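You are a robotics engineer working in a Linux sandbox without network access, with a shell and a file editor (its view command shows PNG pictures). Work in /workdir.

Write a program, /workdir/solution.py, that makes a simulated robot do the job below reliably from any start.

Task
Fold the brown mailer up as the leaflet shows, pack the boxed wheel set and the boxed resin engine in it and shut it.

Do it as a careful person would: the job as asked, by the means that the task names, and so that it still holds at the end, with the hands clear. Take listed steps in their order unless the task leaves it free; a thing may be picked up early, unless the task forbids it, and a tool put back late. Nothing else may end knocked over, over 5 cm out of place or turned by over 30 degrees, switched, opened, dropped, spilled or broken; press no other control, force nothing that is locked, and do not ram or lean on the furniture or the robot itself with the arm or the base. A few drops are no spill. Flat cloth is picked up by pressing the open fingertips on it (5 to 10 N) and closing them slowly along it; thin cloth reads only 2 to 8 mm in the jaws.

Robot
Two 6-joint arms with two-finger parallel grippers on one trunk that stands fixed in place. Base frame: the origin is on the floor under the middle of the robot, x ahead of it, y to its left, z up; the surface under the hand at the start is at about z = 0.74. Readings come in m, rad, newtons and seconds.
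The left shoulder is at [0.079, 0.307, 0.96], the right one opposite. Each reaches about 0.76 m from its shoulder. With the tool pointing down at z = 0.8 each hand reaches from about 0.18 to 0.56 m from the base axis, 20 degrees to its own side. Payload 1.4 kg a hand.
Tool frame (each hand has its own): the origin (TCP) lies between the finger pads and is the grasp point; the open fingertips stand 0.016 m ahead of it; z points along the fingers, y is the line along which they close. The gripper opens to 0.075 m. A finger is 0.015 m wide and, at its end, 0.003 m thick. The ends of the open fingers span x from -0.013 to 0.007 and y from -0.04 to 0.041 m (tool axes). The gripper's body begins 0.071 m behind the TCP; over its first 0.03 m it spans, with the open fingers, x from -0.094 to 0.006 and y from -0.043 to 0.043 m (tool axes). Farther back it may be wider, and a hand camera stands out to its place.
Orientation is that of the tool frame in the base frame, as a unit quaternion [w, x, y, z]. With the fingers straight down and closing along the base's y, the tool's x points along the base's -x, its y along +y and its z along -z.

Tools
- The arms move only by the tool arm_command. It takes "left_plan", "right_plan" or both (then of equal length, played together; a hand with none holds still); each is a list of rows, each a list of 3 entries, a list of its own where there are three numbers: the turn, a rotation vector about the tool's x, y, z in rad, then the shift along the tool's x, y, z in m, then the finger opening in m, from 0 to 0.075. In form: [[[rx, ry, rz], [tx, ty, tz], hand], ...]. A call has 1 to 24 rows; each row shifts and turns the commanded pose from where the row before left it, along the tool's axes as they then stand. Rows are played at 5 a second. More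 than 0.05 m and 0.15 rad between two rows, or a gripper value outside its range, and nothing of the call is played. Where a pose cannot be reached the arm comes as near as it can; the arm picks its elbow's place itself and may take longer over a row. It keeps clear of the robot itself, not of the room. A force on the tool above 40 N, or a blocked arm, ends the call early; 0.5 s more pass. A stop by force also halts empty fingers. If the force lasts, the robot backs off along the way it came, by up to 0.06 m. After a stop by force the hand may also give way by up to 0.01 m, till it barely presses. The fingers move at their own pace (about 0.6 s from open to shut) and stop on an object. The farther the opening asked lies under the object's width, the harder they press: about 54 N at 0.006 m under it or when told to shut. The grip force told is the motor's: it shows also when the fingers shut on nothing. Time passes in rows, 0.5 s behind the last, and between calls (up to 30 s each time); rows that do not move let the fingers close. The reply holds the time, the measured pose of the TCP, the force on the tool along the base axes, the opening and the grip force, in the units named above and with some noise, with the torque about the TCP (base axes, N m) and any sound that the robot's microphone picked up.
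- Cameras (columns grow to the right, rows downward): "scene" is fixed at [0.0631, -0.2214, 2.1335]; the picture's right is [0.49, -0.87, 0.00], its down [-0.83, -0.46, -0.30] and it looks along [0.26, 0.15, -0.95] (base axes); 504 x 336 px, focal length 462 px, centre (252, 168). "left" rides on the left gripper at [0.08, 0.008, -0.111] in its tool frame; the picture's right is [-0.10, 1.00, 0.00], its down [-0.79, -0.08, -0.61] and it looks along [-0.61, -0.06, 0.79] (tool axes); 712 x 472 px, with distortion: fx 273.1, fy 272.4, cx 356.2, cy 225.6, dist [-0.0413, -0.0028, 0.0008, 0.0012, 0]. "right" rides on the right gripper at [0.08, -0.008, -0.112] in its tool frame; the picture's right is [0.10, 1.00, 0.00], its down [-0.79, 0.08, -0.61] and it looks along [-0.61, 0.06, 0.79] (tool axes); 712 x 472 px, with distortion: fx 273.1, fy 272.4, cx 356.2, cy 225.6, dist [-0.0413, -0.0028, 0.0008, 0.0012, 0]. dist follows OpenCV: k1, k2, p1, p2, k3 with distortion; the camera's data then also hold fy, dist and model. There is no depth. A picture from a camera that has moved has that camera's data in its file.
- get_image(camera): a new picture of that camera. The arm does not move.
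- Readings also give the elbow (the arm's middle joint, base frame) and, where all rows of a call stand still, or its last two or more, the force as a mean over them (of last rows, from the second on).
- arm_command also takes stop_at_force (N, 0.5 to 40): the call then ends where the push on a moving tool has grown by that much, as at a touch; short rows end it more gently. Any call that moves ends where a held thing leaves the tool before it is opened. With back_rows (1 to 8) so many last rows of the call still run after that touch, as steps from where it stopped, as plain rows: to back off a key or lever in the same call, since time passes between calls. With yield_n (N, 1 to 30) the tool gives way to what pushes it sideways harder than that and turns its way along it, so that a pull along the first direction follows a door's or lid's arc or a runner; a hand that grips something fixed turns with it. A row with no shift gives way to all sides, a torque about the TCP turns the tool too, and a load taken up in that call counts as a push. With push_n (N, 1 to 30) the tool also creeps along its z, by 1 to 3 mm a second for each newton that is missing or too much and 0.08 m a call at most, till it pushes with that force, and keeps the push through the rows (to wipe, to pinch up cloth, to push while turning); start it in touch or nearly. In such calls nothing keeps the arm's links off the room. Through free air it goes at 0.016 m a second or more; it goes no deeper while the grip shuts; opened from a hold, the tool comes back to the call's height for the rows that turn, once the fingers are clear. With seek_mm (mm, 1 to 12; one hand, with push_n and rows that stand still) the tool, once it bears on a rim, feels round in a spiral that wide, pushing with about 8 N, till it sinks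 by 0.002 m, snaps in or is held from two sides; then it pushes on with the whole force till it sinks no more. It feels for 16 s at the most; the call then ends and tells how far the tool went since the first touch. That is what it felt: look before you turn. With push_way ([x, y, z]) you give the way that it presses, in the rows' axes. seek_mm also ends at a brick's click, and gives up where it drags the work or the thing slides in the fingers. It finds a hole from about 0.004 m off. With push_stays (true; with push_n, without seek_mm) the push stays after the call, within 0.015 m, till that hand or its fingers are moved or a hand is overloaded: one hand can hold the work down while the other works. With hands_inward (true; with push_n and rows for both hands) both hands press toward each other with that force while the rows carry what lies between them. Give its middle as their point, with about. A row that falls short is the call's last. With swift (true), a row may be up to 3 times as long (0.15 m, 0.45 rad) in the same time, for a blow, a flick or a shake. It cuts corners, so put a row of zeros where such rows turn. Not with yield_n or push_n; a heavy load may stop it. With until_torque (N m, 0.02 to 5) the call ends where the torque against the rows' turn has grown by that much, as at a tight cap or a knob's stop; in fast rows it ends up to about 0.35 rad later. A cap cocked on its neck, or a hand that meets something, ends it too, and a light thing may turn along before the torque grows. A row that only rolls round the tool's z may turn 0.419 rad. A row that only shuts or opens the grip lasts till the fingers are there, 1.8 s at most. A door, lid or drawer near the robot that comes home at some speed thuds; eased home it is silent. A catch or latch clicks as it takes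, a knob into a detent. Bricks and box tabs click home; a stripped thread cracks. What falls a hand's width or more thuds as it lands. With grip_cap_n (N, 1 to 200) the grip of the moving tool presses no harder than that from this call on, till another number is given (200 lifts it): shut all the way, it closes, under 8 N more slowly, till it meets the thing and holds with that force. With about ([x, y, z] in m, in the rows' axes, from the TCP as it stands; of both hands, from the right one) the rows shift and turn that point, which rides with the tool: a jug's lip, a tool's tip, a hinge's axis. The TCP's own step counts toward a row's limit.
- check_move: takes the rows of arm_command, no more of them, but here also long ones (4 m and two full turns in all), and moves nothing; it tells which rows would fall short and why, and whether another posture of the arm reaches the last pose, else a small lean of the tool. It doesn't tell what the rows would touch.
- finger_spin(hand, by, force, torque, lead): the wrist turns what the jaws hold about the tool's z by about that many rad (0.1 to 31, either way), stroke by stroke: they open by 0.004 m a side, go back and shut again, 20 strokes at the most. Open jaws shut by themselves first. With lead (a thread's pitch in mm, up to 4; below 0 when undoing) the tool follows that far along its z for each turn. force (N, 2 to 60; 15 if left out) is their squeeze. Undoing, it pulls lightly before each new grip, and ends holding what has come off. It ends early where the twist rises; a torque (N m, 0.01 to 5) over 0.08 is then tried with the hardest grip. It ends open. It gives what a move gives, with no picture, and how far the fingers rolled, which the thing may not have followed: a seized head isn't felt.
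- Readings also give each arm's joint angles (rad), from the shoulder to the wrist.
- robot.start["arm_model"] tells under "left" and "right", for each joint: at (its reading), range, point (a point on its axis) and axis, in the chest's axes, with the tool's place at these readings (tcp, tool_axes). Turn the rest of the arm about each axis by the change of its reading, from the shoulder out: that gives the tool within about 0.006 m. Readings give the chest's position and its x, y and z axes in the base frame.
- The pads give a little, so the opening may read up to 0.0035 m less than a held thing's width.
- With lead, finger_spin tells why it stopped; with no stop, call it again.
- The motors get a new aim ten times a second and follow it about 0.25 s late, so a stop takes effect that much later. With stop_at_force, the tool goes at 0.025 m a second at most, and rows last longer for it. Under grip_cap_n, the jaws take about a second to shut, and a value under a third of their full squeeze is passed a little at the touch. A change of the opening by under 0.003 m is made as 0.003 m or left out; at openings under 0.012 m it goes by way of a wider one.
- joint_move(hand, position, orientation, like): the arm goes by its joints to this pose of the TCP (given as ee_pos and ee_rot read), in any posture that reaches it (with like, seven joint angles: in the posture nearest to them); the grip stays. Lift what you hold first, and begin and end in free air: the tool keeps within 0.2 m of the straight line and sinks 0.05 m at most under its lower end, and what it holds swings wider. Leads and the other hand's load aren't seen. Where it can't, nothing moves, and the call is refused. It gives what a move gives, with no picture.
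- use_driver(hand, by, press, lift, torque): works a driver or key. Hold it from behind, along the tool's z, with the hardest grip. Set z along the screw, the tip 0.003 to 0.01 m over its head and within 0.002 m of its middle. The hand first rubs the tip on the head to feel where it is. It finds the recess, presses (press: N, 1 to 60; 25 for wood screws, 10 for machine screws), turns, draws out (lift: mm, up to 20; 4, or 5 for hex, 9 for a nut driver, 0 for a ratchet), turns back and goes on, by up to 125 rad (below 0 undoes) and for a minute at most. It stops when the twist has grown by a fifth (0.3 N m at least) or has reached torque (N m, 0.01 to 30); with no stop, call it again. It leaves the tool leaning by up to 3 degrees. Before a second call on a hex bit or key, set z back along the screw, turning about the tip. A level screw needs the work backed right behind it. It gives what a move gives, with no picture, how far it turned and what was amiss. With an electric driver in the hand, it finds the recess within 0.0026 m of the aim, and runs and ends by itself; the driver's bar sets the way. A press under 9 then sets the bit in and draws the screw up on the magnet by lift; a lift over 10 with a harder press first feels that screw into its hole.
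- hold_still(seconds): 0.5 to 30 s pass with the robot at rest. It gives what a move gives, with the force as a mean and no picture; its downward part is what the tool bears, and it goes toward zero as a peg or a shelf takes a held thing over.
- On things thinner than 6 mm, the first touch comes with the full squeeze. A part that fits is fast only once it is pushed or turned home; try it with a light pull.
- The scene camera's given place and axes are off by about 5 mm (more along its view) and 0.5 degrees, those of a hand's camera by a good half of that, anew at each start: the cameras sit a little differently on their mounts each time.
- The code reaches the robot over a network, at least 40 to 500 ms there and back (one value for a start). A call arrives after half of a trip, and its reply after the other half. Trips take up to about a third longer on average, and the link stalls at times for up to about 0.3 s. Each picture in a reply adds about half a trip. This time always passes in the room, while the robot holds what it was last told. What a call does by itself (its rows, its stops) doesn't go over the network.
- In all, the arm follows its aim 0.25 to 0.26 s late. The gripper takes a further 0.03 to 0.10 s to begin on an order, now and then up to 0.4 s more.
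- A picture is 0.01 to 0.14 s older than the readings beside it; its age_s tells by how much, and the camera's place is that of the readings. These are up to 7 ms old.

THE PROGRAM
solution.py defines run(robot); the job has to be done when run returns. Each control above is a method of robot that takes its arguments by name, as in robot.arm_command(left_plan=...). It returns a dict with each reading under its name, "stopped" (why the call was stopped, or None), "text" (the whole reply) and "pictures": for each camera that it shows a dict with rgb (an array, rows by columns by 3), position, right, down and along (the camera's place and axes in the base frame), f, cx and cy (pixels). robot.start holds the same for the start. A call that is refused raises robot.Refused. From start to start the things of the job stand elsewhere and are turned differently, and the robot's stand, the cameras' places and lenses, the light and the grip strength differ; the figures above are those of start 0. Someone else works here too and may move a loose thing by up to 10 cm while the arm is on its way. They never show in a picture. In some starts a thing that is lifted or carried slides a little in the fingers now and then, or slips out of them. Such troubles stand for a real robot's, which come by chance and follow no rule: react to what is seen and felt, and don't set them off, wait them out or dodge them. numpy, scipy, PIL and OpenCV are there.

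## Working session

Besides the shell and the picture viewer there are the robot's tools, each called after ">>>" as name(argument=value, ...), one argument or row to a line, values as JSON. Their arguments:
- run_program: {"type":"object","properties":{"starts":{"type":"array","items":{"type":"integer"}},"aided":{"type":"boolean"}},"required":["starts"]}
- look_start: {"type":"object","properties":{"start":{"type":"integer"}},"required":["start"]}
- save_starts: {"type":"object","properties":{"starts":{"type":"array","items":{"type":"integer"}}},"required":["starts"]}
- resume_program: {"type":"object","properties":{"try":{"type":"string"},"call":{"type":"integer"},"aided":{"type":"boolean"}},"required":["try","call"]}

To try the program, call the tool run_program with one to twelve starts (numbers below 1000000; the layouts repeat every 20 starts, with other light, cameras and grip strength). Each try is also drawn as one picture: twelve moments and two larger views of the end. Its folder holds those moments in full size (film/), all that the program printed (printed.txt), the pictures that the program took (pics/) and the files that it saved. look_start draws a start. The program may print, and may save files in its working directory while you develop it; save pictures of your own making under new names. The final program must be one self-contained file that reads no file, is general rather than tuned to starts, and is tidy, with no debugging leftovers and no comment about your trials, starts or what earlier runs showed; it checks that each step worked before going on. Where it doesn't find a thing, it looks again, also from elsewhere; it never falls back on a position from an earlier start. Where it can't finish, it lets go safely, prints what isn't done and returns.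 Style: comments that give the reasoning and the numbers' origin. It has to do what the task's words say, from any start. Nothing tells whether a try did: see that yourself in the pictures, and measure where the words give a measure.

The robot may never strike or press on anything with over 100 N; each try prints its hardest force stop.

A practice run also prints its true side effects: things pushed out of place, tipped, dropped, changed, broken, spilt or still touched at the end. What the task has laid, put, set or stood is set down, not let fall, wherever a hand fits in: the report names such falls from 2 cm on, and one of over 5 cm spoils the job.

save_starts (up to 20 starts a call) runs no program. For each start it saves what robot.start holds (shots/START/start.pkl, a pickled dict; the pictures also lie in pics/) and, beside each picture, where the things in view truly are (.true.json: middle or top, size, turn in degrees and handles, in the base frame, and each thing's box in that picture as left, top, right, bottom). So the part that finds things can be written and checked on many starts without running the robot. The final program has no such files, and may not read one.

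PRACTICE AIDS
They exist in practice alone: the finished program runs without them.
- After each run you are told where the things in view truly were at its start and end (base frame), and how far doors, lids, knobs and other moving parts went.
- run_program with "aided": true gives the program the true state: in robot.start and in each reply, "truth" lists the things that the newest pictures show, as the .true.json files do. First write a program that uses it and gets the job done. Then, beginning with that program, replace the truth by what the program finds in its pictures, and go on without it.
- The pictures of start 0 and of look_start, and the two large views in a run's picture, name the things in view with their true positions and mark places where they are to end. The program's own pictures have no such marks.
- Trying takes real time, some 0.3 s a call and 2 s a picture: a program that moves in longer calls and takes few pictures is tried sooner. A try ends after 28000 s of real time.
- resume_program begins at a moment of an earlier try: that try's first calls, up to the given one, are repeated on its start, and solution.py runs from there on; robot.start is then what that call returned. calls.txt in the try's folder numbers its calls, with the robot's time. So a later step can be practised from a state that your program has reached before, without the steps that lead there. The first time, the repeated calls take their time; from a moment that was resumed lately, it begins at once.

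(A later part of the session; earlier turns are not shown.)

```bash
cd /workdir; mkdir -p dev; cat > dev/kin.py <<'E'
import numpy as np, pickle
from scipy.spatial.transform import Rotation as Rot
class Arm:
    def __init__(s, m, chest=(0,0,0.96)):
        idx=[0,1,3,4,5,6]
        s.q0=np.array(m['at'])[idx]; s.rng=np.array(m['range'])[idx]
        s.pt=np.array(m['point'])[idx]+chest; s.ax=np.array(m['axis'])[idx]
        s.ax/=np.linalg.norm(s.ax,axis=1)[:,None]
        s.tcp=np.array(m['tcp'])+chest; s.R=np.array(m['tool_axes']).T
    def fk(s,q,full=False):
        R=np.eye(3); t=np.zeros(3); P=[];A=[]
        for i in range(6):
            P.append(R@s.pt[i]+t); A.append(R@s.ax[i])
            a=s.ax[i]; th=q[i]-s.q0[i]
            K=np.array([[0,-a[2],a[1]],[a[2],0,-a[0]],[-a[1],a[0],0]])
            r=np.eye(3)+np.sin(th)*K+(1-np.cos(th))*K@K
            t=t+R@(s.pt[i]-r@s.pt[i]); R=R@r
        if full: return R@s.tcp+t,R@s.R,np.array(P),np.array(A)
        return R@s.tcp+t,R@s.R
    def ik(s,p,R,q=None,it=60):
        q=(s.q0 if q is None else np.array(q)).copy()
        for _ in range(it):
            p1,R1,P,A=s.fk(q,True)
            e=np.r_[p-p1,0.2*Rot.from_matrix(R@R1.T).as_rotvec()]
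            if np.linalg.norm(e)<1e-4: break
            J=np.vstack([np.cross(A,p1-P).T,0.2*A.T])
            dq=np.linalg.solve(J.T@J+1e-4*np.eye(6),J.T@e)
            dq*=min(1,0.4/np.abs(dq).max())
            q=np.clip(q+dq,s.rng[:,0],s.rng[:,1])
        return q,np.linalg.norm(e)
def arms(k=0):
    d=pickle.load(open(f'/workdir/shots/{k}/start.pkl','rb'))
    return {h:Arm(d['arm_model'][h]) for h in ('left','right')}
if __name__=='__main__':
    A=arms()
    np.set_printoptions(precision=4,suppress=True)
    for k in range(1,5):
        d=pickle.load(open(f'/workdir/shots/{k}/start.pkl','rb'))
        for h in A:
            q=np.array(d[h+'_joint angles'])[[0,1,3,4,5,6]]
            print(A[h].fk(q)[0]-d[h+'_ee_pos'])
    for h in A:
        p,R,P,Ax=A[h].fk(A[h].q0,True); print((P-p)@R, Ax@R)
E
python3 dev/kin.py
cat > solution.py <<'E'
import numpy as np
from scipy.spatial.transform import Rotation as Rot
from PIL import Image
def pose(r,h):
    w,x,y,z=r[h+'_ee_rot']; return np.array(r[h+'_ee_pos']),Rot.from_quat([x,y,z,w]).as_matrix()
DOWN=np.diag([-1.,1,-1])
def run(robot):
    cmd={h:pose(robot.start,h) for h in('left','right')}
    print([k for k in dir(robot) if not k.startswith('_')])
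    def go(h,p,R,g=0.075):
        p0,R0=cmd[h]; p=np.array(p)
        rv=Rot.from_matrix(R0.T@R).as_rotvec()
        n=int(max(np.linalg.norm(p-p0)/0.03,np.linalg.norm(rv)/0.12))+1
        rows=[];Rc=R0
        for i in range(n):
            rows.append([list(rv/n),list(Rc.T@(p-p0)/n),g]); Rc=Rc@Rot.from_rotvec(rv/n).as_matrix()
        r=robot.arm_command(**{h+'_plan':rows}); cmd[h]=(p,R)
        p1,R1=pose(r,h)
        print('err',p1-p,Rot.from_matrix(R1@R.T).as_rotvec(),list(r['pictures']),r.keys()); print(r['text'])
        return r
    Ry=lambda a:Rot.from_euler('y',a,degrees=True).as_matrix()
    r=go('right',[0.55,-0.23,0.93],Ry(-15)@DOWN)
    r=robot.get_image(camera='right'); print(r.keys(), r['text'],r.get('truth'))
    for y in(-0.12,-0.2,-0.28,-0.36):
        r=go('right',[0.66,y,0.88],Ry(-25)@DOWN)
        r=robot.get_image(camera='right')
    r=robot.get_image(camera='scene')
E
python3 - <<'E'
import pickle,numpy as np
d=pickle.load(open('/workdir/shots/0/start.pkl','rb'))['pictures']['scene']
for u,v in[(291,114),(413,167)]:
    r=d['along']+d['right']*(u-d['cx'])/d['f']+d['down']*(v-d['cy'])/d['f']
    print(d['position']+r*(0.74-d['position'][2])/r[2])
E
```

```text
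[-0.0005 -0.0001 -0.0004]
[-0.0002  0.     -0.0001]
[-0.0001 -0.0001  0.    ]
[ 0.0001 -0.0002  0.0001]
[-0.0001 -0.0002 -0.0004]
[ 0.0001  0.0007 -0.0003]
[ 0.0002  0.0005 -0.0003]
[-0.0002  0.0005 -0.0001]
[[ 0.2341 -0.113   0.0294]
 [ 0.2154 -0.1052 -0.0114]
 [ 0.1888 -0.0911 -0.2737]
 [-0.0437  0.0008 -0.2403]
 [-0.0808  0.0146 -0.1663]
 [-0.044   0.0001 -0.131 ]] [[ 0.0007 -0.013   0.9999]
 [ 0.3695  0.9291  0.0118]
 [ 0.3695  0.9291  0.0118]
 [ 0.3695  0.9291  0.0118]
 [-0.9292  0.3696 -0.    ]
 [-0.0001  0.     -1.    ]]
[[ 0.2944 -0.0421  0.0595]
 [ 0.2746 -0.0397  0.0186]
 [ 0.2062 -0.0323 -0.2362]
 [-0.0441 -0.0004 -0.2403]
 [-0.0832  0.005  -0.1663]
 [-0.044  -0.     -0.131 ]] [[ 0.001  -0.0051 -1.    ]
 [ 0.1265  0.992  -0.0049]
 [ 0.1265  0.992  -0.0049]
 [ 0.1265  0.992  -0.0049]
 [ 0.992  -0.1265  0.    ]
 [ 0.      0.      1.    ]]
[ 0.67439967 -0.02735044  0.74      ]
[ 0.7005872 -0.4500911  0.74     ]
```

```bash
cd /workdir; python3 - <<'E'
s=open('solution.py').read()
i=s.index("    r=go('right',[0.55")
s=s[:i]+'''    r=go('right',[0.58,-0.23,0.95],Ry(-50)@DOWN)
    r=robot.get_image(camera='right'); print(r.keys(), r['text'],r.get('truth'))
    for y in(-0.10,-0.19,-0.28,-0.37):
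        r=go('right',[0.74,y,0.93],Ry(-50)@DOWN)
        r=robot.get_image(camera='right')
    r=go('right',[0.5,-0.1,0.95],Ry(20)@DOWN)
    r=robot.get_image(camera='right')
    r=go('right',[0.42,-0.2,0.83],Ry(20)@DOWN)
    r=robot.get_image(camera='right')
    r=robot.get_image(camera='scene')
'''
open('solution.py','w').write(s)
E
```

```text
(no output)
```

>>> run_program(
  starts=[0],
  aided=true,
)

```text
start 0: the program ran to its end; ended at 15 s after 15 calls; force stops 0; side effects: none; picture: runs/002_start0/film.png
truly, at the start (base frame, m): brown mailer middle [0.381, -0.106, 0.741], turned -63.0 degrees; boxed wheel set middle [0.546, 0.172, 0.749], turned 159.0 degrees; brown mailer inside top [0.385, -0.104, 0.743], turned -63.0 degrees; boxed resin engine middle [0.514, -0.368, 0.749], turned 169.0 degrees; brown mailer right front ear middle [0.356, -0.248, 0.741], turned to -0.0 degrees (shut 90.0, open 0.0); brown mailer right outer wall middle [0.438, -0.217, 0.741], turned to -0.0 degrees (shut 90.0, open 0.0); brown mailer right wall top middle [0.454, -0.248, 0.741], turned to 0.0 degrees (shut 90.0, open 0.0); brown mailer right inner wall middle [0.469, -0.279, 0.741], turned to 0.0 degrees (shut 90.0, open 0.0); brown mailer front wall middle [0.303, -0.146, 0.741], turned to 0.0 degrees (shut 90.0, open 0.0); brown mailer right back ear middle [0.511, -0.169, 0.741], turned to 0.0 degrees (shut 90.0, open 0.0); brown mailer back wall middle [0.46, -0.066, 0.741], turned to -0.0 degrees (shut 90.0, open 0.0); brown mailer left front ear middle [0.252, -0.043, 0.741], turned to -0.0 degrees (shut 90.0, open 0.0); folded blue t-shirt middle [0.56, 0.553, 0.771], turned -89.0 degrees; brown mailer left outer wall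 middle [0.325, 0.006, 0.741], turned to -0.0 degrees (shut 90.0, open 0.0); brown mailer right lid wing middle [0.585, -0.121, 0.741], turned to 0.0 degrees (shut 90.0, open 0.0); folded blue t-shirt middle [0.563, 0.557, 0.75], turned -91.0 degrees
truly, at the end (base frame, m): brown mailer middle [0.381, -0.106, 0.741], turned -63.0 degrees; boxed wheel set middle [0.546, 0.172, 0.749], turned 159.0 degrees; brown mailer inside top [0.385, -0.104, 0.743], turned -63.0 degrees; boxed resin engine middle [0.514, -0.368, 0.749], turned 169.0 degrees; brown mailer right inner wall middle [0.469, -0.279, 0.741], turned to 0.0 degrees (shut 90.0, open 0.0); mailer leaflet middle [0.776, -0.216, 0.873], turned -86.0 degrees; brown mailer right wall top middle [0.454, -0.248, 0.741], turned to 0.0 degrees (shut 90.0, open 0.0); brown mailer right back ear middle [0.511, -0.169, 0.741], turned to 0.0 degrees (shut 90.0, open 0.0); brown mailer right outer wall middle [0.438, -0.217, 0.741], turned to -0.0 degrees (shut 90.0, open 0.0); brown mailer right lid wing middle [0.585, -0.121, 0.741], turned to 0.0 degrees (shut 90.0, open 0.0); brown mailer right front ear middle [0.356, -0.248, 0.741], turned to -0.0 degrees (shut 90.0, open 0.0); folded blue t-shirt middle [0.56, 0.553, 0.771], turned -89.0 degrees; folded blue t-shirt middle [0.563, 0.557, 0.75], turned -91.0 degrees; brown mailer back wall middle [0.46, -0.066, 0.741], turned to -0.0 degrees (shut 90.0, open 0.0); brown mailer lid middle [0.537, -0.027, 0.741], turned to -0.0 degrees (shut 90.0, open 0.0); brown mailer left inner wall middle [0.294, 0.067, 0.741], turned to 0.0 degrees (shut 90.0, open 0.0)
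truly, parts that move: brown mailer right front ear turns from 90 (shut) to 0 (open) degrees: -0 at the start, -0 to -0 on the way, -0 at the end; brown mailer right outer wall turns from 90 (shut) to 0 (open) degrees: -0 at the start, -0 to -0 on the way, -0 at the end; brown mailer right wall top turns from 90 (shut) to 0 (open) degrees: 0 at the start, 0 to 0 on the way, 0 at the end; brown mailer right inner wall turns from 90 (shut) to 0 (open) degrees: 0 at the start, 0 to 0 on the way, 0 at the end; brown mailer front wall turns from 90 (shut) to 0 (open) degrees: 0 at the start, 0 to 0 on the way, 0 at the end; brown mailer right back ear turns from 90 (shut) to 0 (open) degrees: 0 at the start, 0 to 0 on the way, 0 at the end; brown mailer back wall turns from 90 (shut) to 0 (open) degrees: -0 at the start, -0 to -0 on the way, -0 at the end; brown mailer left front ear turns from 90 (shut) to 0 (open) degrees: -0 at the start, -0 to -0 on the way, -0 at the end
rque', 'right_grip_width', 'right_grasp_force', 'right_joint angles', 'right_elbow', 'right hand out of reach, approached as far as the arm can', "right joints allow a turn about the tool's z of", 'chest position', 'chest axes', 'truth', 'pictures'])
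time: 11.9
left_ee_pos: [0.2935, 0.4139, 0.9502]
left_ee_rot: [0.0, -0.002, 1.0, 0.007]
left_contact_force: [-0.4, -0.2, 0.3]
left_ft_torque: [0.0, -0.02, 0.01]
left_grip_width: 0.075
left_grasp_force: 0.0
left_joint angles: [-0.382, 0.108, 0.0, 1.831, 1.197, 1.583, -0.379]
left_elbow: [0.1049, 0.3177, 1.2222]
right_ee_pos: [0.6127, -0.3114, 0.9368]
right_ee_rot: [0.219, -0.001, 0.976, 0.003]
right_contact_force: [3.5, -0.6, 0.0]
right_ft_torque: [0.02, 0.06, 0.07]
right_grip_width: 0.075
right_grasp_force: 0.0
right_joint angles: [-0.023, 1.096, 0.0, 0.342, 1.262, 1.555, -0.023]
right_elbow: [0.315, -0.3061, 1.0811]
right hand out of reach, approached as far as the arm can: row 5 (row 5: the arm can't take that pose from this posture; short by 0.013 m and 0.052 rad)
right joints allow a turn about the tool's z of: [2.094, -2.094]
chest position: [0.0001, 0.0, 0.96]
chest axes: [[1.0, 0.0, 0.0], [0.0, 1.0, 0.0], [0.0, 0.0, 1.0]]
err [ 0.2196 -0.2069 -0.0341] [-7.12355721e-04 -7.82282550e-01 -4.03997005e-03] [] dict_keys(['stopped', 'text', 'time', 'left_ee_pos', 'left_ee_rot', 'left_contact_force', 'left_ft_torque', 'left_grip_width', 'left_grasp_force', 'left_joint angles', 'left_elbow', 'right_ee_pos', 'right_ee_rot', 'right_contact_force', 'right_ft_torque', 'right_grip_width', 'right_grasp_force', 'right_joint angles', 'right_elbow', "right joints allow a turn about the tool's z of", 'chest position', 'chest axes', 'truth', 'pictures'])
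time: 14.2
left_ee_pos: [0.2936, 0.4136, 0.9502]
left_ee_rot: [0.0, -0.002, 1.0, 0.007]
left_contact_force: [0.5, 0.5, -0.9]
left_ft_torque: [-0.03, 0.0, 0.01]
left_grip_width: 0.075
left_grasp_force: 0.1
left_joint angles: [-0.382, 0.108, 0.0, 1.831, 1.197, 1.583, -0.379]
left_elbow: [0.1049, 0.3177, 1.2222]
right_ee_pos: [0.6396, -0.4069, 0.7959]
right_ee_rot: [0.215, 0.002, 0.977, 0.0]
right_contact_force: [1.6, 0.4, 0.0]
right_ft_torque: [0.0, 0.1, -0.02]
right_grip_width: 0.075
right_grasp_force: 0.1
right_joint angles: [-0.192, 1.353, 0.0, 0.398, 0.965, 1.491, -0.171]
right_elbow: [0.3328, -0.3532, 1.0169]
right joints allow a turn about the tool's z of: [2.269, -1.92]
chest position: [0.0001, 0.0, 0.96]
chest axes: [[1.0, 0.0, 0.0], [0.0, 1.0, 0.0], [0.0, 0.0, 1.0]]
```

```bash
cd /workdir; ls -R runs | head -60; cat runs/002_start0/calls.txt | cut -c1-250; grep -E "^err|out of reach|^\[" runs/002_start0/printed.txt | cut -c1-220; grep -n "chest axes" runs/002_start0/printed.txt | cut -c1-600 | head -3
```

```text
runs:
002_start0

runs/002_start0:
calls.txt
film
film.png
pics
printed.txt
solution.py

runs/002_start0/film:
00_0s.png
01_0s.png
02_6s.png
03_6s.png
04_6s.png
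05_12s.png
06_12s.png
07_15s.png
08_15s.png
09_15s.png
10_15s.png
11_15s.png

runs/002_start0/pics:
000_left.json
000_left.png
000_right.json
000_right.png
000_scene.json
000_scene.png
002_right.json
002_right.png
004_right.json
004_right.png
007_right.json
007_right.png
009_right.json
009_right.png
011_right.json
011_right.png
014_right.json
014_right.png
016_right.json
016_right.png
017_scene.json
017_scene.png
1 2.2 s arm_command
2 2.5 s get_image
3 4.5 s arm_command
4 4.7 s get_image
5 6.3 s arm_command
6 6.5 s get_image
7 8.1 s arm_command
8 8.4 s get_image
9 9.8 s arm_command
10 10.1 s get_image
11 11.9 s arm_command
12 12.1 s get_image
13 14.2 s arm_command
14 14.4 s get_image
15 14.7 s get_image
['Refused', 'start']
err [-0.0012 -0.0011  0.005 ] [ 0.00519195 -0.00276385 -0.00640323] [] dict_keys(['stopped', 'text', 'time', 'left_ee_pos', 'left_ee_rot', 'left_contact_force', 'left_ft_torque', 'left_grip_width', 'left_grasp_force', 'l
err [-0.0428 -0.0369 -0.0019] [-0.00628474  0.01874733 -0.00072328] [] dict_keys(['stopped', 'text', 'time', 'left_ee_pos', 'left_ee_rot', 'left_contact_force', 'left_ft_torque', 'left_grip_width', 'left_grasp_force', 'l
right hand out of reach, approached as far as the arm can: row 6 (row 6: the arm is stretched; short by 0.023 m and 0.0 rad)
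err [-0.0433 -0.0336 -0.0081] [-0.00278052  0.02321723 -0.00350375] [] dict_keys(['stopped', 'text', 'time', 'left_ee_pos', 'left_ee_rot', 'left_contact_force', 'left_ft_torque', 'left_grip_width', 'left_grasp_force', 'l
err [-0.0424 -0.0328  0.0008] [ 0.00169045  0.00798875 -0.00362519] [] dict_keys(['stopped', 'text', 'time', 'left_ee_pos', 'left_ee_rot', 'left_contact_force', 'left_ft_torque', 'left_grip_width', 'left_grasp_force', 'l
err [-0.0415 -0.0295  0.0051] [-0.00012216 -0.00095221 -0.00447099] [] dict_keys(['stopped', 'text', 'time', 'left_ee_pos', 'left_ee_rot', 'left_contact_force', 'left_ft_torque', 'left_grip_width', 'left_grasp_force', 'l
err [ 0.1127 -0.2114 -0.0132] [ 0.00642032 -0.79052163  0.00095207] [] dict_keys(['stopped', 'text', 'time', 'left_ee_pos', 'left_ee_rot', 'left_contact_force', 'left_ft_torque', 'left_grip_width', 'left_grasp_force', 'l
right hand out of reach, approached as far as the arm can: row 5 (row 5: the arm can't take that pose from this posture; short by 0.013 m and 0.052 rad)
err [ 0.2196 -0.2069 -0.0341] [-7.12355721e-04 -7.82282550e-01 -4.03997005e-03] [] dict_keys(['stopped', 'text', 'time', 'left_ee_pos', 'left_ee_rot', 'left_contact_force', 'left_ft_torque', 'left_grip_width', 'left_gras
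2:err [-0.0012 -0.0011  0.005 ] [ 0.00519195 -0.00276385 -0.00640323] [] dict_keys(['stopped', 'text', 'time', 'left_ee_pos', 'left_ee_rot', 'left_contact_force', 'left_ft_torque', 'left_grip_width', 'left_grasp_force', 'left_joint angles', 'left_elbow', 'right_ee_pos', 'right_ee_rot', 'right_contact_force', 'right_ft_torque', 'right_grip_width', 'right_grasp_force', 'right_joint angles', 'right_elbow', "right joints allow a turn about the tool's z of", 'chest position', 'chest axes', 'truth', 'pictures'])
22:chest axes: [[1.0, 0.0, 0.0], [0.0, 1.0, 0.0], [0.0, 0.0, 1.0]]
24:err [-0.0428 -0.0369 -0.0019] [-0.00628474  0.01874733 -0.00072328] [] dict_keys(['stopped', 'text', 'time', 'left_ee_pos', 'left_ee_rot', 'left_contact_force', 'left_ft_torque', 'left_grip_width', 'left_grasp_force', 'left_joint angles', 'left_elbow', 'right_ee_pos', 'right_ee_rot', 'right_contact_force', 'right_ft_torque', 'right_grip_width', 'right_grasp_force', 'right_joint angles', 'right_elbow', 'right hand out of reach, approached as far as the arm can', "right joints allow a turn about the tool's z of", 'chest position', 'chest axes', 'truth', 'pictures'])
```

```bash
cd /workdir; python3 -c "
from PIL import Image
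W=Image.new('RGB',(1424,944))
for i,n in enumerate(['004','007','009','011']):
    W.paste(Image.open(f'runs/002_start0/pics/{n}_right.png').rotate(180),((i%2)*712,(i//2)*472))
W.save('v/a.png')"
```

```text
(no output)
```

View /workdir/v/a.png

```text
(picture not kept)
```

```bash
cd /workdir; python3 -c "
from PIL import Image
im=Image.open('runs/002_start0/pics/004_right.png').rotate(180).crop((170,220,700,472)).resize((1590,756),Image.LANCZOS)
im.save('v/a.png')"
```

```text
(no output)
```

View /workdir/v/a.png

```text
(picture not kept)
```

```bash
python3 -c "import mujoco; print(mujoco.__version__)"; pip list 2>/dev/null; which gcc g++ cc clang; python3 --version
```

```text
3.10.0
Python 3.13.15which: no gcc in (/usr/local/sbin:/usr/local/bin:/usr/sbin:/usr/bin:/sbin:/bin)
which: no g++ in (/usr/local/sbin:/usr/local/bin:/usr/sbin:/usr/bin:/sbin:/bin)
which: no cc in (/usr/local/sbin:/usr/local/bin:/usr/sbin:/usr/bin:/sbin:/bin)
which: no clang in (/usr/local/sbin:/usr/local/bin:/usr/sbin:/usr/bin:/sbin:/bin)
```

```bash
cd /workdir; cat > dev/lib0.py <<'E'
import numpy as np, pickle, time
from scipy.spatial.transform import Rotation as Rot
np.set_printoptions(precision=4,suppress=True,linewidth=200)
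DOWN=np.diag([-1.,1,-1])
def rot(ax,a): return Rot.from_euler(ax,a,degrees=True).as_matrix()
def pose(r,h):
    w,x,y,z=r[h+'_ee_rot']; return np.array(r[h+'_ee_pos']),Rot.from_quat([x,y,z,w]).as_matrix()
class Arm:
    def __init__(s, m, chest=(0,0,0.96)):
        idx=[0,1,3,4,5,6]
        s.q0=np.array(m['at'])[idx]; s.rng=np.array(m['range'])[idx]
        s.pt=np.array(m['point'])[idx]+chest; s.ax=np.array(m['axis'])[idx]
        s.ax/=np.linalg.norm(s.ax,axis=1)[:,None]
        s.tcp=np.array(m['tcp'])+chest; s.R=np.array(m['tool_axes']).T
    def fk(s,q,full=False):
        R=np.eye(3); t=np.zeros(3); P=[];A=[]
        for i in range(6):
            P.append(R@s.pt[i]+t); A.append(R@s.ax[i])
            a=s.ax[i]; th=q[i]-s.q0[i]
            K=np.array([[0,-a[2],a[1]],[a[2],0,-a[0]],[-a[1],a[0],0]])
            r=np.eye(3)+np.sin(th)*K+(1-np.cos(th))*K@K
            t=t+R@(s.pt[i]-r@s.pt[i]); R=R@r
        if full: return R@s.tcp+t,R@s.R,np.array(P),np.array(A)
        return R@s.tcp+t,R@s.R
    def ik(s,p,R,q=None,it=60):
        q=(s.q0 if q is None else np.array(q)).copy()
        for _ in range(it):
            p1,R1,P,A=s.fk(q,True)
            e=np.r_[p-p1,0.2*Rot.from_matrix(R@R1.T).as_rotvec()]
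            if np.linalg.norm(e)<1e-4: break
            J=np.vstack([np.cross(A,p1-P).T,0.2*A.T])
            dq=np.linalg.solve(J.T@J+1e-4*np.eye(6),J.T@e)
            dq*=min(1,0.4/np.abs(dq).max())
            q=np.clip(q+dq,s.rng[:,0]+0.03,s.rng[:,1]-0.03)
        return q,np.linalg.norm(e)
class Bot:
    def __init__(s,robot):
        s.r=robot; s.last=robot.start; s.log=[]
        s.cmd={h:pose(robot.start,h) for h in('left','right')}
        s.g={h:robot.start[h+'_grip_width'] for h in s.cmd}
        if 'arm_model' in robot.start: s.arm={h:Arm(robot.start['arm_model'][h]) for h in s.cmd}
    def go(s,h,p=None,R=None,g=None,v=0.03,w=0.12,hold=0,quiet=False,**kw):
        p0,R0=s.cmd[h]; p=p0 if p is None else np.array(p,float); R=R0 if R is None else R
        if g is not None: s.g[h]=g
        rv=Rot.from_matrix(R0.T@R).as_rotvec()
        n=int(max(np.linalg.norm(p-p0)/v,np.linalg.norm(rv)/w))+1
        rows=[];Rc=R0
        for i in range(n):
            rows.append([list(rv/n),list(Rc.T@(p-p0)/n),s.g[h]]); Rc=Rc@Rot.from_rotvec(rv/n).as_matrix()
        rows+=[[[0,0,0],[0,0,0],s.g[h]]]*hold
        for i in range(0,len(rows),24):
            r=s.r.arm_command(**{h+'_plan':rows[i:i+24]},**kw)
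            if r['stopped']: break
        s.cmd[h]=(p,R); s.last=r
        s.rep(h,r,quiet)
        return r
    def rep(s,h,r,quiet=False):
        p,R=s.cmd[h]; p1,R1=pose(r,h)
        ex={k:v for k,v in r.items() if not k.startswith(('left_','right_','chest','text','time','truth','pictures')) and 'joints allow' not in k and v}
        s.log.append(dict(kind='move',h=h,cmd=(p,R),r={k:v for k,v in r.items() if k!='pictures'}))
        if not quiet: print(r['time'],h[0],'cmd',p,'err',np.round((p1-p)*1000,1),np.round(np.degrees(Rot.from_matrix(R1@R.T).as_rotvec()),1),'F',r[h+'_contact_force'],'g',r[h+'_grip_width'],ex or '')
    def pic(s,c):
        r=s.r.get_image(camera=c); s.last=r
        s.log.append(dict(kind='pic',h=c,r=r)); return r
    def ok(s,h,p,R):
        p0,R0=s.cmd[h]; q=np.array(s.last[h+'_joint angles'])[[0,1,3,4,5,6]]
        rv=Rot.from_matrix(R0.T@R).as_rotvec()
        for t in np.linspace(0.1,1,10):
            q,e=s.arm[h].ik(p0+(np.array(p)-p0)*t,R0@Rot.from_rotvec(rv*t).as_matrix(),q)
            if e>1e-3: return False
        return True
    def save(s): pickle.dump(s.log,open('log.pkl','wb'))
E
cat > dev/e1.py <<'E'
def run(robot):
    b=Bot(robot)
    m=[t for t in robot.start['truth'] if t['name']=='brown mailer'][0] if isinstance(robot.start['truth'],list) else [t for t in robot.start['truth']['things'] if t['name']=='brown mailer'][0]
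    c=np.array(m['centre'])
    b.go('right',[0.3,-0.4,0.92],DOWN)
    for i in range(4): b.go('right')
    for i in range(8): b.go('right',b.cmd['right'][0]+[0,0,-0.002])
    for i in range(8): b.go('right',b.cmd['right'][0]+[0,0,0.002])
    for i in range(6): b.go('right',b.cmd['right'][0]+[0,0.002,0])
    print(robot.check_move(right_plan=[[[0,0,0],[-1,0,0],0.07]]))
    print(robot.check_move(right_plan=[[[0,0,0],[0,0,0],0.07]]))
    b.go('left',[0.3,0.45,0.92],DOWN)
    rng=np.random.default_rng(0)
    for h,sg in(('right',-1),('left',1)):
        n=0
        while n<16:
            p=c+[rng.uniform(-0.05,0.22),sg*rng.uniform(-0.05,0.2),rng.uniform(0.05,0.18)]
            R=rot('z',-sg*rng.uniform(-30,130))@rot('y',rng.uniform(-30,20))@rot('x',rng.uniform(-25,25))@DOWN
            if not b.ok(h,p,R): continue
            n+=1
            r=b.go(h,p,R,g=[0.075,0.075,0.075,0.0][n%4])
            if any('out of reach' in k for k in r): b.cmd[h]=pose(r,h)
            b.pic(h)
        b.go(h,[0.35,sg*0.3,0.92],DOWN)
        b.go(h,[0.3,sg*0.45,0.92],DOWN)
    b.pic('scene')
    b.save()
E
cat dev/lib0.py dev/e1.py > solution.py
```

```text
(no output)
```

>>> run_program(
  starts=[16],
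  aided=true,
)

```text
start 16: the program crashed; ended at 28 s after 32 calls; force stops 0; side effects: none; picture: runs/003_start16/film.png
truly, at the start (base frame, m): brown mailer middle [0.39, -0.045, 0.741], turned -90.0 degrees; boxed wheel set middle [0.571, 0.189, 0.749], turned -130.0 degrees; brown mailer inside top [0.394, -0.045, 0.743], turned -90.0 degrees; boxed resin engine middle [0.573, -0.282, 0.749], turned -49.0 degrees; brown mailer right inner wall middle [0.39, -0.239, 0.741], turned to 0.0 degrees (shut 90.0, open 0.0); brown mailer right wall top middle [0.39, -0.205, 0.741], turned to 0.0 degrees (shut 90.0, open 0.0); brown mailer right front ear middle [0.303, -0.16, 0.741], turned to -0.0 degrees (shut 90.0, open 0.0); brown mailer left inner wall middle [0.389, 0.149, 0.741], turned to 0.0 degrees (shut 90.0, open 0.0); folded blue t-shirt middle [0.56, 0.653, 0.771], turned -89.0 degrees; brown mailer right outer wall middle [0.39, -0.17, 0.741], turned to -0.0 degrees (shut 90.0, open 0.0); folded blue t-shirt middle [0.563, 0.657, 0.75], turned -91.0 degrees; brown mailer left wall top middle [0.389, 0.115, 0.741], turned to 0.0 degrees (shut 90.0, open 0.0)
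truly, at the end (base frame, m): brown mailer middle [0.39, -0.045, 0.741], turned -90.0 degrees; boxed wheel set middle [0.571, 0.189, 0.749], turned -130.0 degrees; brown mailer inside top [0.394, -0.045, 0.743], turned -90.0 degrees; boxed resin engine middle [0.573, -0.282, 0.749], turned -49.0 degrees; brown mailer back wall middle [0.478, -0.045, 0.741], turned to -0.0 degrees (shut 90.0, open 0.0); brown mailer lid middle [0.564, -0.045, 0.741], turned to -0.0 degrees (shut 90.0, open 0.0); brown mailer right lid wing middle [0.565, -0.15, 0.741], turned to 0.0 degrees (shut 90.0, open 0.0); brown mailer right back ear middle [0.477, -0.16, 0.741], turned to 0.0 degrees (shut 90.0, open 0.0); brown mailer tuck flap middle [0.647, -0.045, 0.741], turned to -0.0 degrees (shut 90.0, open 0.0); brown mailer left lid wing middle [0.564, 0.06, 0.741], turned to 0.0 degrees (shut 90.0, open 0.0); brown mailer left back ear middle [0.476, 0.07, 0.741], turned to 0.0 degrees (shut 90.0, open 0.0); brown mailer right outer wall middle [0.39, -0.17, 0.741], turned to -0.0 degrees (shut 90.0, open 0.0); brown mailer right wall top middle [0.39, -0.205, 0.741], turned to 0.0 degrees (shut 90.0, open 0.0); brown mailer left outer wall middle [0.389, 0.08, 0.741], turned to -0.0 degrees (shut 90.0, open 0.0); brown mailer front wall middle [0.302, -0.046, 0.741], turned to 0.0 degrees (shut 90.0, open 0.0); brown mailer right inner wall middle [0.39, -0.239, 0.741], turned to 0.0 degrees (shut 90.0, open 0.0)
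truly, parts that move: brown mailer right inner wall turns from 90 (shut) to 0 (open) degrees: 0 at the start, 0 to 0 on the way, 0 at the end; brown mailer right wall top turns from 90 (shut) to 0 (open) degrees: 0 at the start, 0 to 0 on the way, 0 at the end; brown mailer right front ear turns from 90 (shut) to 0 (open) degrees: -0 at the start, -0 to -0 on the way, -0 at the end; brown mailer left inner wall turns from 90 (shut) to 0 (open) degrees: 0 at the start, 0 to 0 on the way, 0 at the end; brown mailer right outer wall turns from 90 (shut) to 0 (open) degrees: -0 at the start, -0 to -0 on the way, -0 at the end; brown mailer left wall top turns from 90 (shut) to 0 (open) degrees: 0 at the start, 0 to 0 on the way, 0 at the end; brown mailer right back ear turns from 90 (shut) to 0 (open) degrees: 0 at the start, 0 to 0 on the way, 0 at the end; brown mailer front wall turns from 90 (shut) to 0 (open) degrees: 0 at the start, 0 to 0 on the way, 0 at the end
: [90.0, 0.0]}, {'name': 'brown mailer right outer wall', 'centre': [0.39, -0.17, 0.741], 'moves': 'turns', 'axis': [-1.0, 0.0, 0.0], 'pivot': [0.39, -0.139, 0.741], 'now': -0.0, 'shut_open': [90.0, 0.0]}, {'name': 'brown mailer right back ear', 'centre': [0.477, -0.16, 0.741], 'handles': [[0.473, -0.179, 0.741]], 'moves': 'turns', 'axis': [-1.0, 0.0, 0.0], 'pivot': [0.479, -0.135, 0.741], 'now': 0.0, 'shut_open': [90.0, 0.0]}, {'name': 'brown mailer front wall', 'centre': [0.302, -0.046, 0.741], 'moves': 'turns', 'axis': [0.0, 1.0, 0.0], 'pivot': [0.333, -0.045, 0.741], 'now': 0.0, 'shut_open': [90.0, 0.0]}, {'name': 'brown mailer right lid wing', 'centre': [0.565, -0.15, 0.741], 'handles': [[0.576, -0.173, 0.741]], 'moves': 'turns', 'axis': [-1.0, 0.0, 0.0], 'pivot': [0.563, -0.127, 0.741], 'now': 0.0, 'shut_open':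 [90.0, 0.0]}, {'name': 'brown mailer left inner wall', 'centre': [0.389, 0.149, 0.741], 'handles': [[0.389, 0.172, 0.741]], 'moves': 'turns', 'axis': [1.0, 0.0, 0.0], 'pivot': [0.389, 0.118, 0.741], 'now': 0.0, 'shut_open': [90.0, 0.0]}, {'name': 'folded blue t-shirt', 'centre': [0.56, 0.653, 0.771], 'size': [0.215, 0.244, 0.021], 'yaw': -89.0, 'tilt': 0, 'foot_top_z': [0.759, 0.783]}, {'name': 'brown mailer back wall', 'centre': [0.478, -0.045, 0.741], 'moves': 'turns', 'axis': [0.0, -1.0, 0.0], 'pivot': [0.446, -0.045, 0.741], 'now': -0.0, 'shut_open': [90.0, 0.0]}, {'name': 'folded blue t-shirt', 'centre': [0.563, 0.657, 0.75], 'size': [0.215, 0.244, 0.021], 'yaw': -91.0, 'tilt': 0, 'foot_top_z': [0.738, 0.762]}, {'name': 'brown mailer left wall top', 'centre': [0.389, 0.115, 0.741], 'moves': 'turns', 'axis': [1.0, 0.0, 0.0], 'pivot': [0.389, 0.111, 0.741], 'now': 0.0, 'shut_open': [90.0, 0.0]}], 'pictures': {}}
23.9 l cmd [0.3  0.45 0.92] err [-0.9  1.6  1.9] [ 0.3 -0.3 -0.1] F [-0.2, 0.8, 1.2] g 0.075 
27.4 r cmd [ 0.512  -0.0624  0.7963] err [-0.7 -1.5 -0.6] [-0.4 -0.1  0.1] F [-9.3, -2.8, 0.7] g 0.075 
Traceback (most recent call last):
  File "solution.py", line 91, in run
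    if not b.ok(h,p,R): continue
           ~~~~^^^^^^^
  File "solution.py", line 66, in ok
    p0,R0=s.cmd[h]; q=np.array(s.last[h+'_joint angles'])[[0,1,3,4,5,6]]
                               ~~~~~~^^^^^^^^^^^^^^^^^^^
KeyError: 'right_joint angles'
```

```bash
cd /workdir; d=$(ls -d runs/* | tail -1); ls $d; cut -c1-600 $d/printed.txt
```

```text
calls.txt
film
film.png
pics
printed.txt
solution.py
1.6 r cmd [ 0.3  -0.4   0.92] err [ 0.7 -1.3  1.8] [-0.3 -0.3  0. ] F [-0.1, -0.8, 2.3] g 0.075 
2.4 r cmd [ 0.3  -0.4   0.92] err [ 0.3 -1.1  1.6] [-0.3 -0.2  0. ] F [0.4, 0.0, 1.0] g 0.075 
3.2 r cmd [ 0.3  -0.4   0.92] err [ 0.3 -1.1  1.5] [-0.3 -0.2  0. ] F [-0.4, -0.2, -0.3] g 0.075 
4.0 r cmd [ 0.3  -0.4   0.92] err [ 0.3 -1.   1.5] [-0.3 -0.2  0. ] F [0.6, -0.3, 0.2] g 0.075 
4.8 r cmd [ 0.3  -0.4   0.92] err [ 0.3 -1.   1.5] [-0.3 -0.2  0. ] F [0.1, -0.3, 0.5] g 0.075 
5.6 r cmd [ 0.3   -0.4    0.918] err [-0.1 -1.3  1.6] [-0.3 -0.1  0. ] F [-0.5, 0.1, 0.9] g 0.075 
6.4 r cmd [ 0.3   -0.4    0.916] err [-0.1 -1.1  1.8] [-0.3 -0.1  0. ] F [-0.3, -0.6, 0.5] g 0.075 
7.2 r cmd [ 0.3   -0.4    0.914] err [ 0.1 -0.9  2.2] [-0.3 -0.1  0. ] F [-1.2, -0.5, 1.2] g 0.075 
8.0 r cmd [ 0.3   -0.4    0.912] err [-0.4 -0.7  1.9] [-0.3 -0.1  0. ] F [-0.2, 0.5, 1.5] g 0.075 
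8.8 r cmd [ 0.3  -0.4   0.91] err [ 0.4 -1.   2.3] [-0.3 -0.1  0. ] F [0.4, -0.5, 0.5] g 0.075 
9.7 r cmd [ 0.3   -0.4    0.908] err [ 0.  -1.   2.9] [-0.3 -0.1  0. ] F [-0.2, -0.7, 0.9] g 0.075 
10.5 r cmd [ 0.3   -0.4    0.906] err [-0.2 -1.   2.6] [-0.3 -0.2  0. ] F [0.4, -0.1, 1.6] g 0.075 
11.3 r cmd [ 0.3   -0.4    0.904] err [-0.5 -0.7  2.4] [-0.3 -0.1  0. ] F [-0.1, 0.2, -0.4] g 0.075 
12.1 r cmd [ 0.3   -0.4    0.906] err [-0.6 -0.6  0.6] [-0.3 -0.1  0. ] F [-1.0, 0.5, 0.7] g 0.075 
12.9 r cmd [ 0.3   -0.4    0.908] err [-2.1 -0.2 -0.8] [-0.1  0.2  0. ] F [2.4, -0.5, 0.1] g 0.075 
13.7 r cmd [ 0.3  -0.4   0.91] err [-1.3 -0.7 -1.2] [-0.2  0.2  0. ] F [-1.0, -0.2, -1.2] g 0.075 
14.5 r cmd [ 0.3   -0.4    0.912] err [-1.3 -0.4 -1.8] [-0.1  0.3  0. ] F [-0.1, 0.8, -0.7] g 0.075 
15.3 r cmd [ 0.3   -0.4    0.914] err [-1.5 -1.  -1.5] [-0.1  0.3 -0.1] F [2.5, -0.8, -0.4] g 0.075 
16.1 r cmd [ 0.3   -0.4    0.916] err [-2.3 -0.2 -2.1] [ 0.   0.5 -0.1] F [-1.2, 1.3, -1.4] g 0.075 
16.9 r cmd [ 0.3   -0.4    0.918] err [-1.8 -0.4 -3.2] [-0.1  0.5  0. ] F [-0.1, 0.4, -0.8] g 0.075 
17.7 r cmd [ 0.3  -0.4   0.92] err [-1.4 -0.3 -2.5] [-0.1  0.5  0. ] F [0.0, 0.2, -1.4] g 0.075 
18.5 r cmd [ 0.3   -0.398  0.92 ] err [-1.  -1.  -1.8] [-0.1  0.3  0. ] F [0.7, -1.5, -1.9] g 0.075 
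19.3 r cmd [ 0.3   -0.396  0.92 ] err [-0.3 -1.3 -1.2] [-0.1  0.2  0. ] F [0.1, -0.1, -0.4] g 0.075 
20.1 r cmd [ 0.3   -0.394  0.92 ] err [ 0.4 -1.5 -0.8] [-0.2  0.1  0. ] F [2.9, -1.3, 0.1] g 0.075 
20.9 r cmd [ 0.3   -0.392  0.92 ] err [ 1.1 -1.7 -1.1] [-0.2  0.2  0.1] F [1.1, -1.2, -0.3] g 0.075 
21.7 r cmd [ 0.3  -0.39  0.92] err [ 0.9 -1.8 -0.6] [-0.2  0.1  0.1] F [1.3, -1.1, -0.8] g 0.075 
22.5 r cmd [ 0.3   -0.388  0.92 ] err [ 1.1 -2.3 -0.4] [-0.2  0.1  0.1] F [1.5, -0.2, -1.0] g 0.075 
{'stopped': None, 'text': 'right hand would fall short: row 1 (row 1: joint 4 at its end (1 is at the shoulder); short by 0.806 m and 0.0 rad; no clear posture reaches the last pose from here)', 'right hand would fall short': 'row 1 (row 1: joint 4 at its end (1 is at the shoulder); short by 0.806 m and 0.0 rad; no clear posture reaches the last pose from here)', 'truth': [{'name': 'brown mailer', 'centre': [0.39, -0.045, 0.741], 'size': [0.186, 0.113, 0.003], 'yaw': -90.0, 'tilt': 0, 'foot_top_z': [0.74, 0.743]}, {'name': 'boxed wheel set', 'centre': [0.571, 0.189, 0.749], 'size': [0.085, 0.0
{'stopped': None, 'text': 'every row is in reach', 'every row is in reach': '', 'truth': [{'name': 'brown mailer', 'centre': [0.39, -0.045, 0.741], 'size': [0.186, 0.113, 0.003], 'yaw': -90.0, 'tilt': 0, 'foot_top_z': [0.74, 0.743]}, {'name': 'boxed wheel set', 'centre': [0.571, 0.189, 0.749], 'size': [0.085, 0.048, 0.019], 'yaw': -130.0, 'tilt': 0, 'foot_top_z': [0.74, 0.759]}, {'name': 'brown mailer inside', 'top': [0.394, -0.045, 0.743], 'size': [0.142, 0.086], 'yaw': -90.0}, {'name': 'boxed resin engine', 'centre': [0.573, -0.282, 0.749], 'size': [0.075, 0.045, 0.018], 'yaw': -49.0, 'tilt'
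23.9 l cmd [0.3  0.45 0.92] err [-0.9  1.6  1.9] [ 0.3 -0.3 -0.1] F [-0.2, 0.8, 1.2] g 0.075 
27.4 r cmd [ 0.512  -0.0624  0.7963] err [-0.7 -1.5 -0.6] [-0.4 -0.1  0.1] F [-9.3, -2.8, 0.7] g 0.075 
Traceback (most recent call last):
  File "solution.py", line 91, in run
    if not b.ok(h,p,R): continue
           ~~~~^^^^^^^
  File "solution.py", line 66, in ok
    p0,R0=s.cmd[h]; q=np.array(s.last[h+'_joint angles'])[[0,1,3,4,5,6]]
                               ~~~~~~^^^^^^^^^^^^^^^^^^^
KeyError: 'right_joint angles'
```

```bash
cd /workdir; python3 - <<'E'
s=open('dev/lib0.py').read()
s=s.replace("r=s.r.get_image(camera=c); s.last=r\n        s.log.append(dict(kind='pic',h=c,r=r))","r=s.r.get_image(camera=c)\n        s.log.append(dict(kind='pic',h=c,r=r,last={k:v for k,v in s.last.items() if k!='pictures'}))")
open('dev/lib0.py','w').write(s)
s=open('dev/e1.py').read()
s='\n'.join(l for l in s.split('\n') if 'for i in range' not in l and 'check_move' not in l)
s=s.replace("b.pic('scene')","print(b.pic('scene')['text'])")
open('dev/e1.py','w').write(s)
E
cat dev/lib0.py dev/e1.py > solution.py
```

```text
(no output)
```

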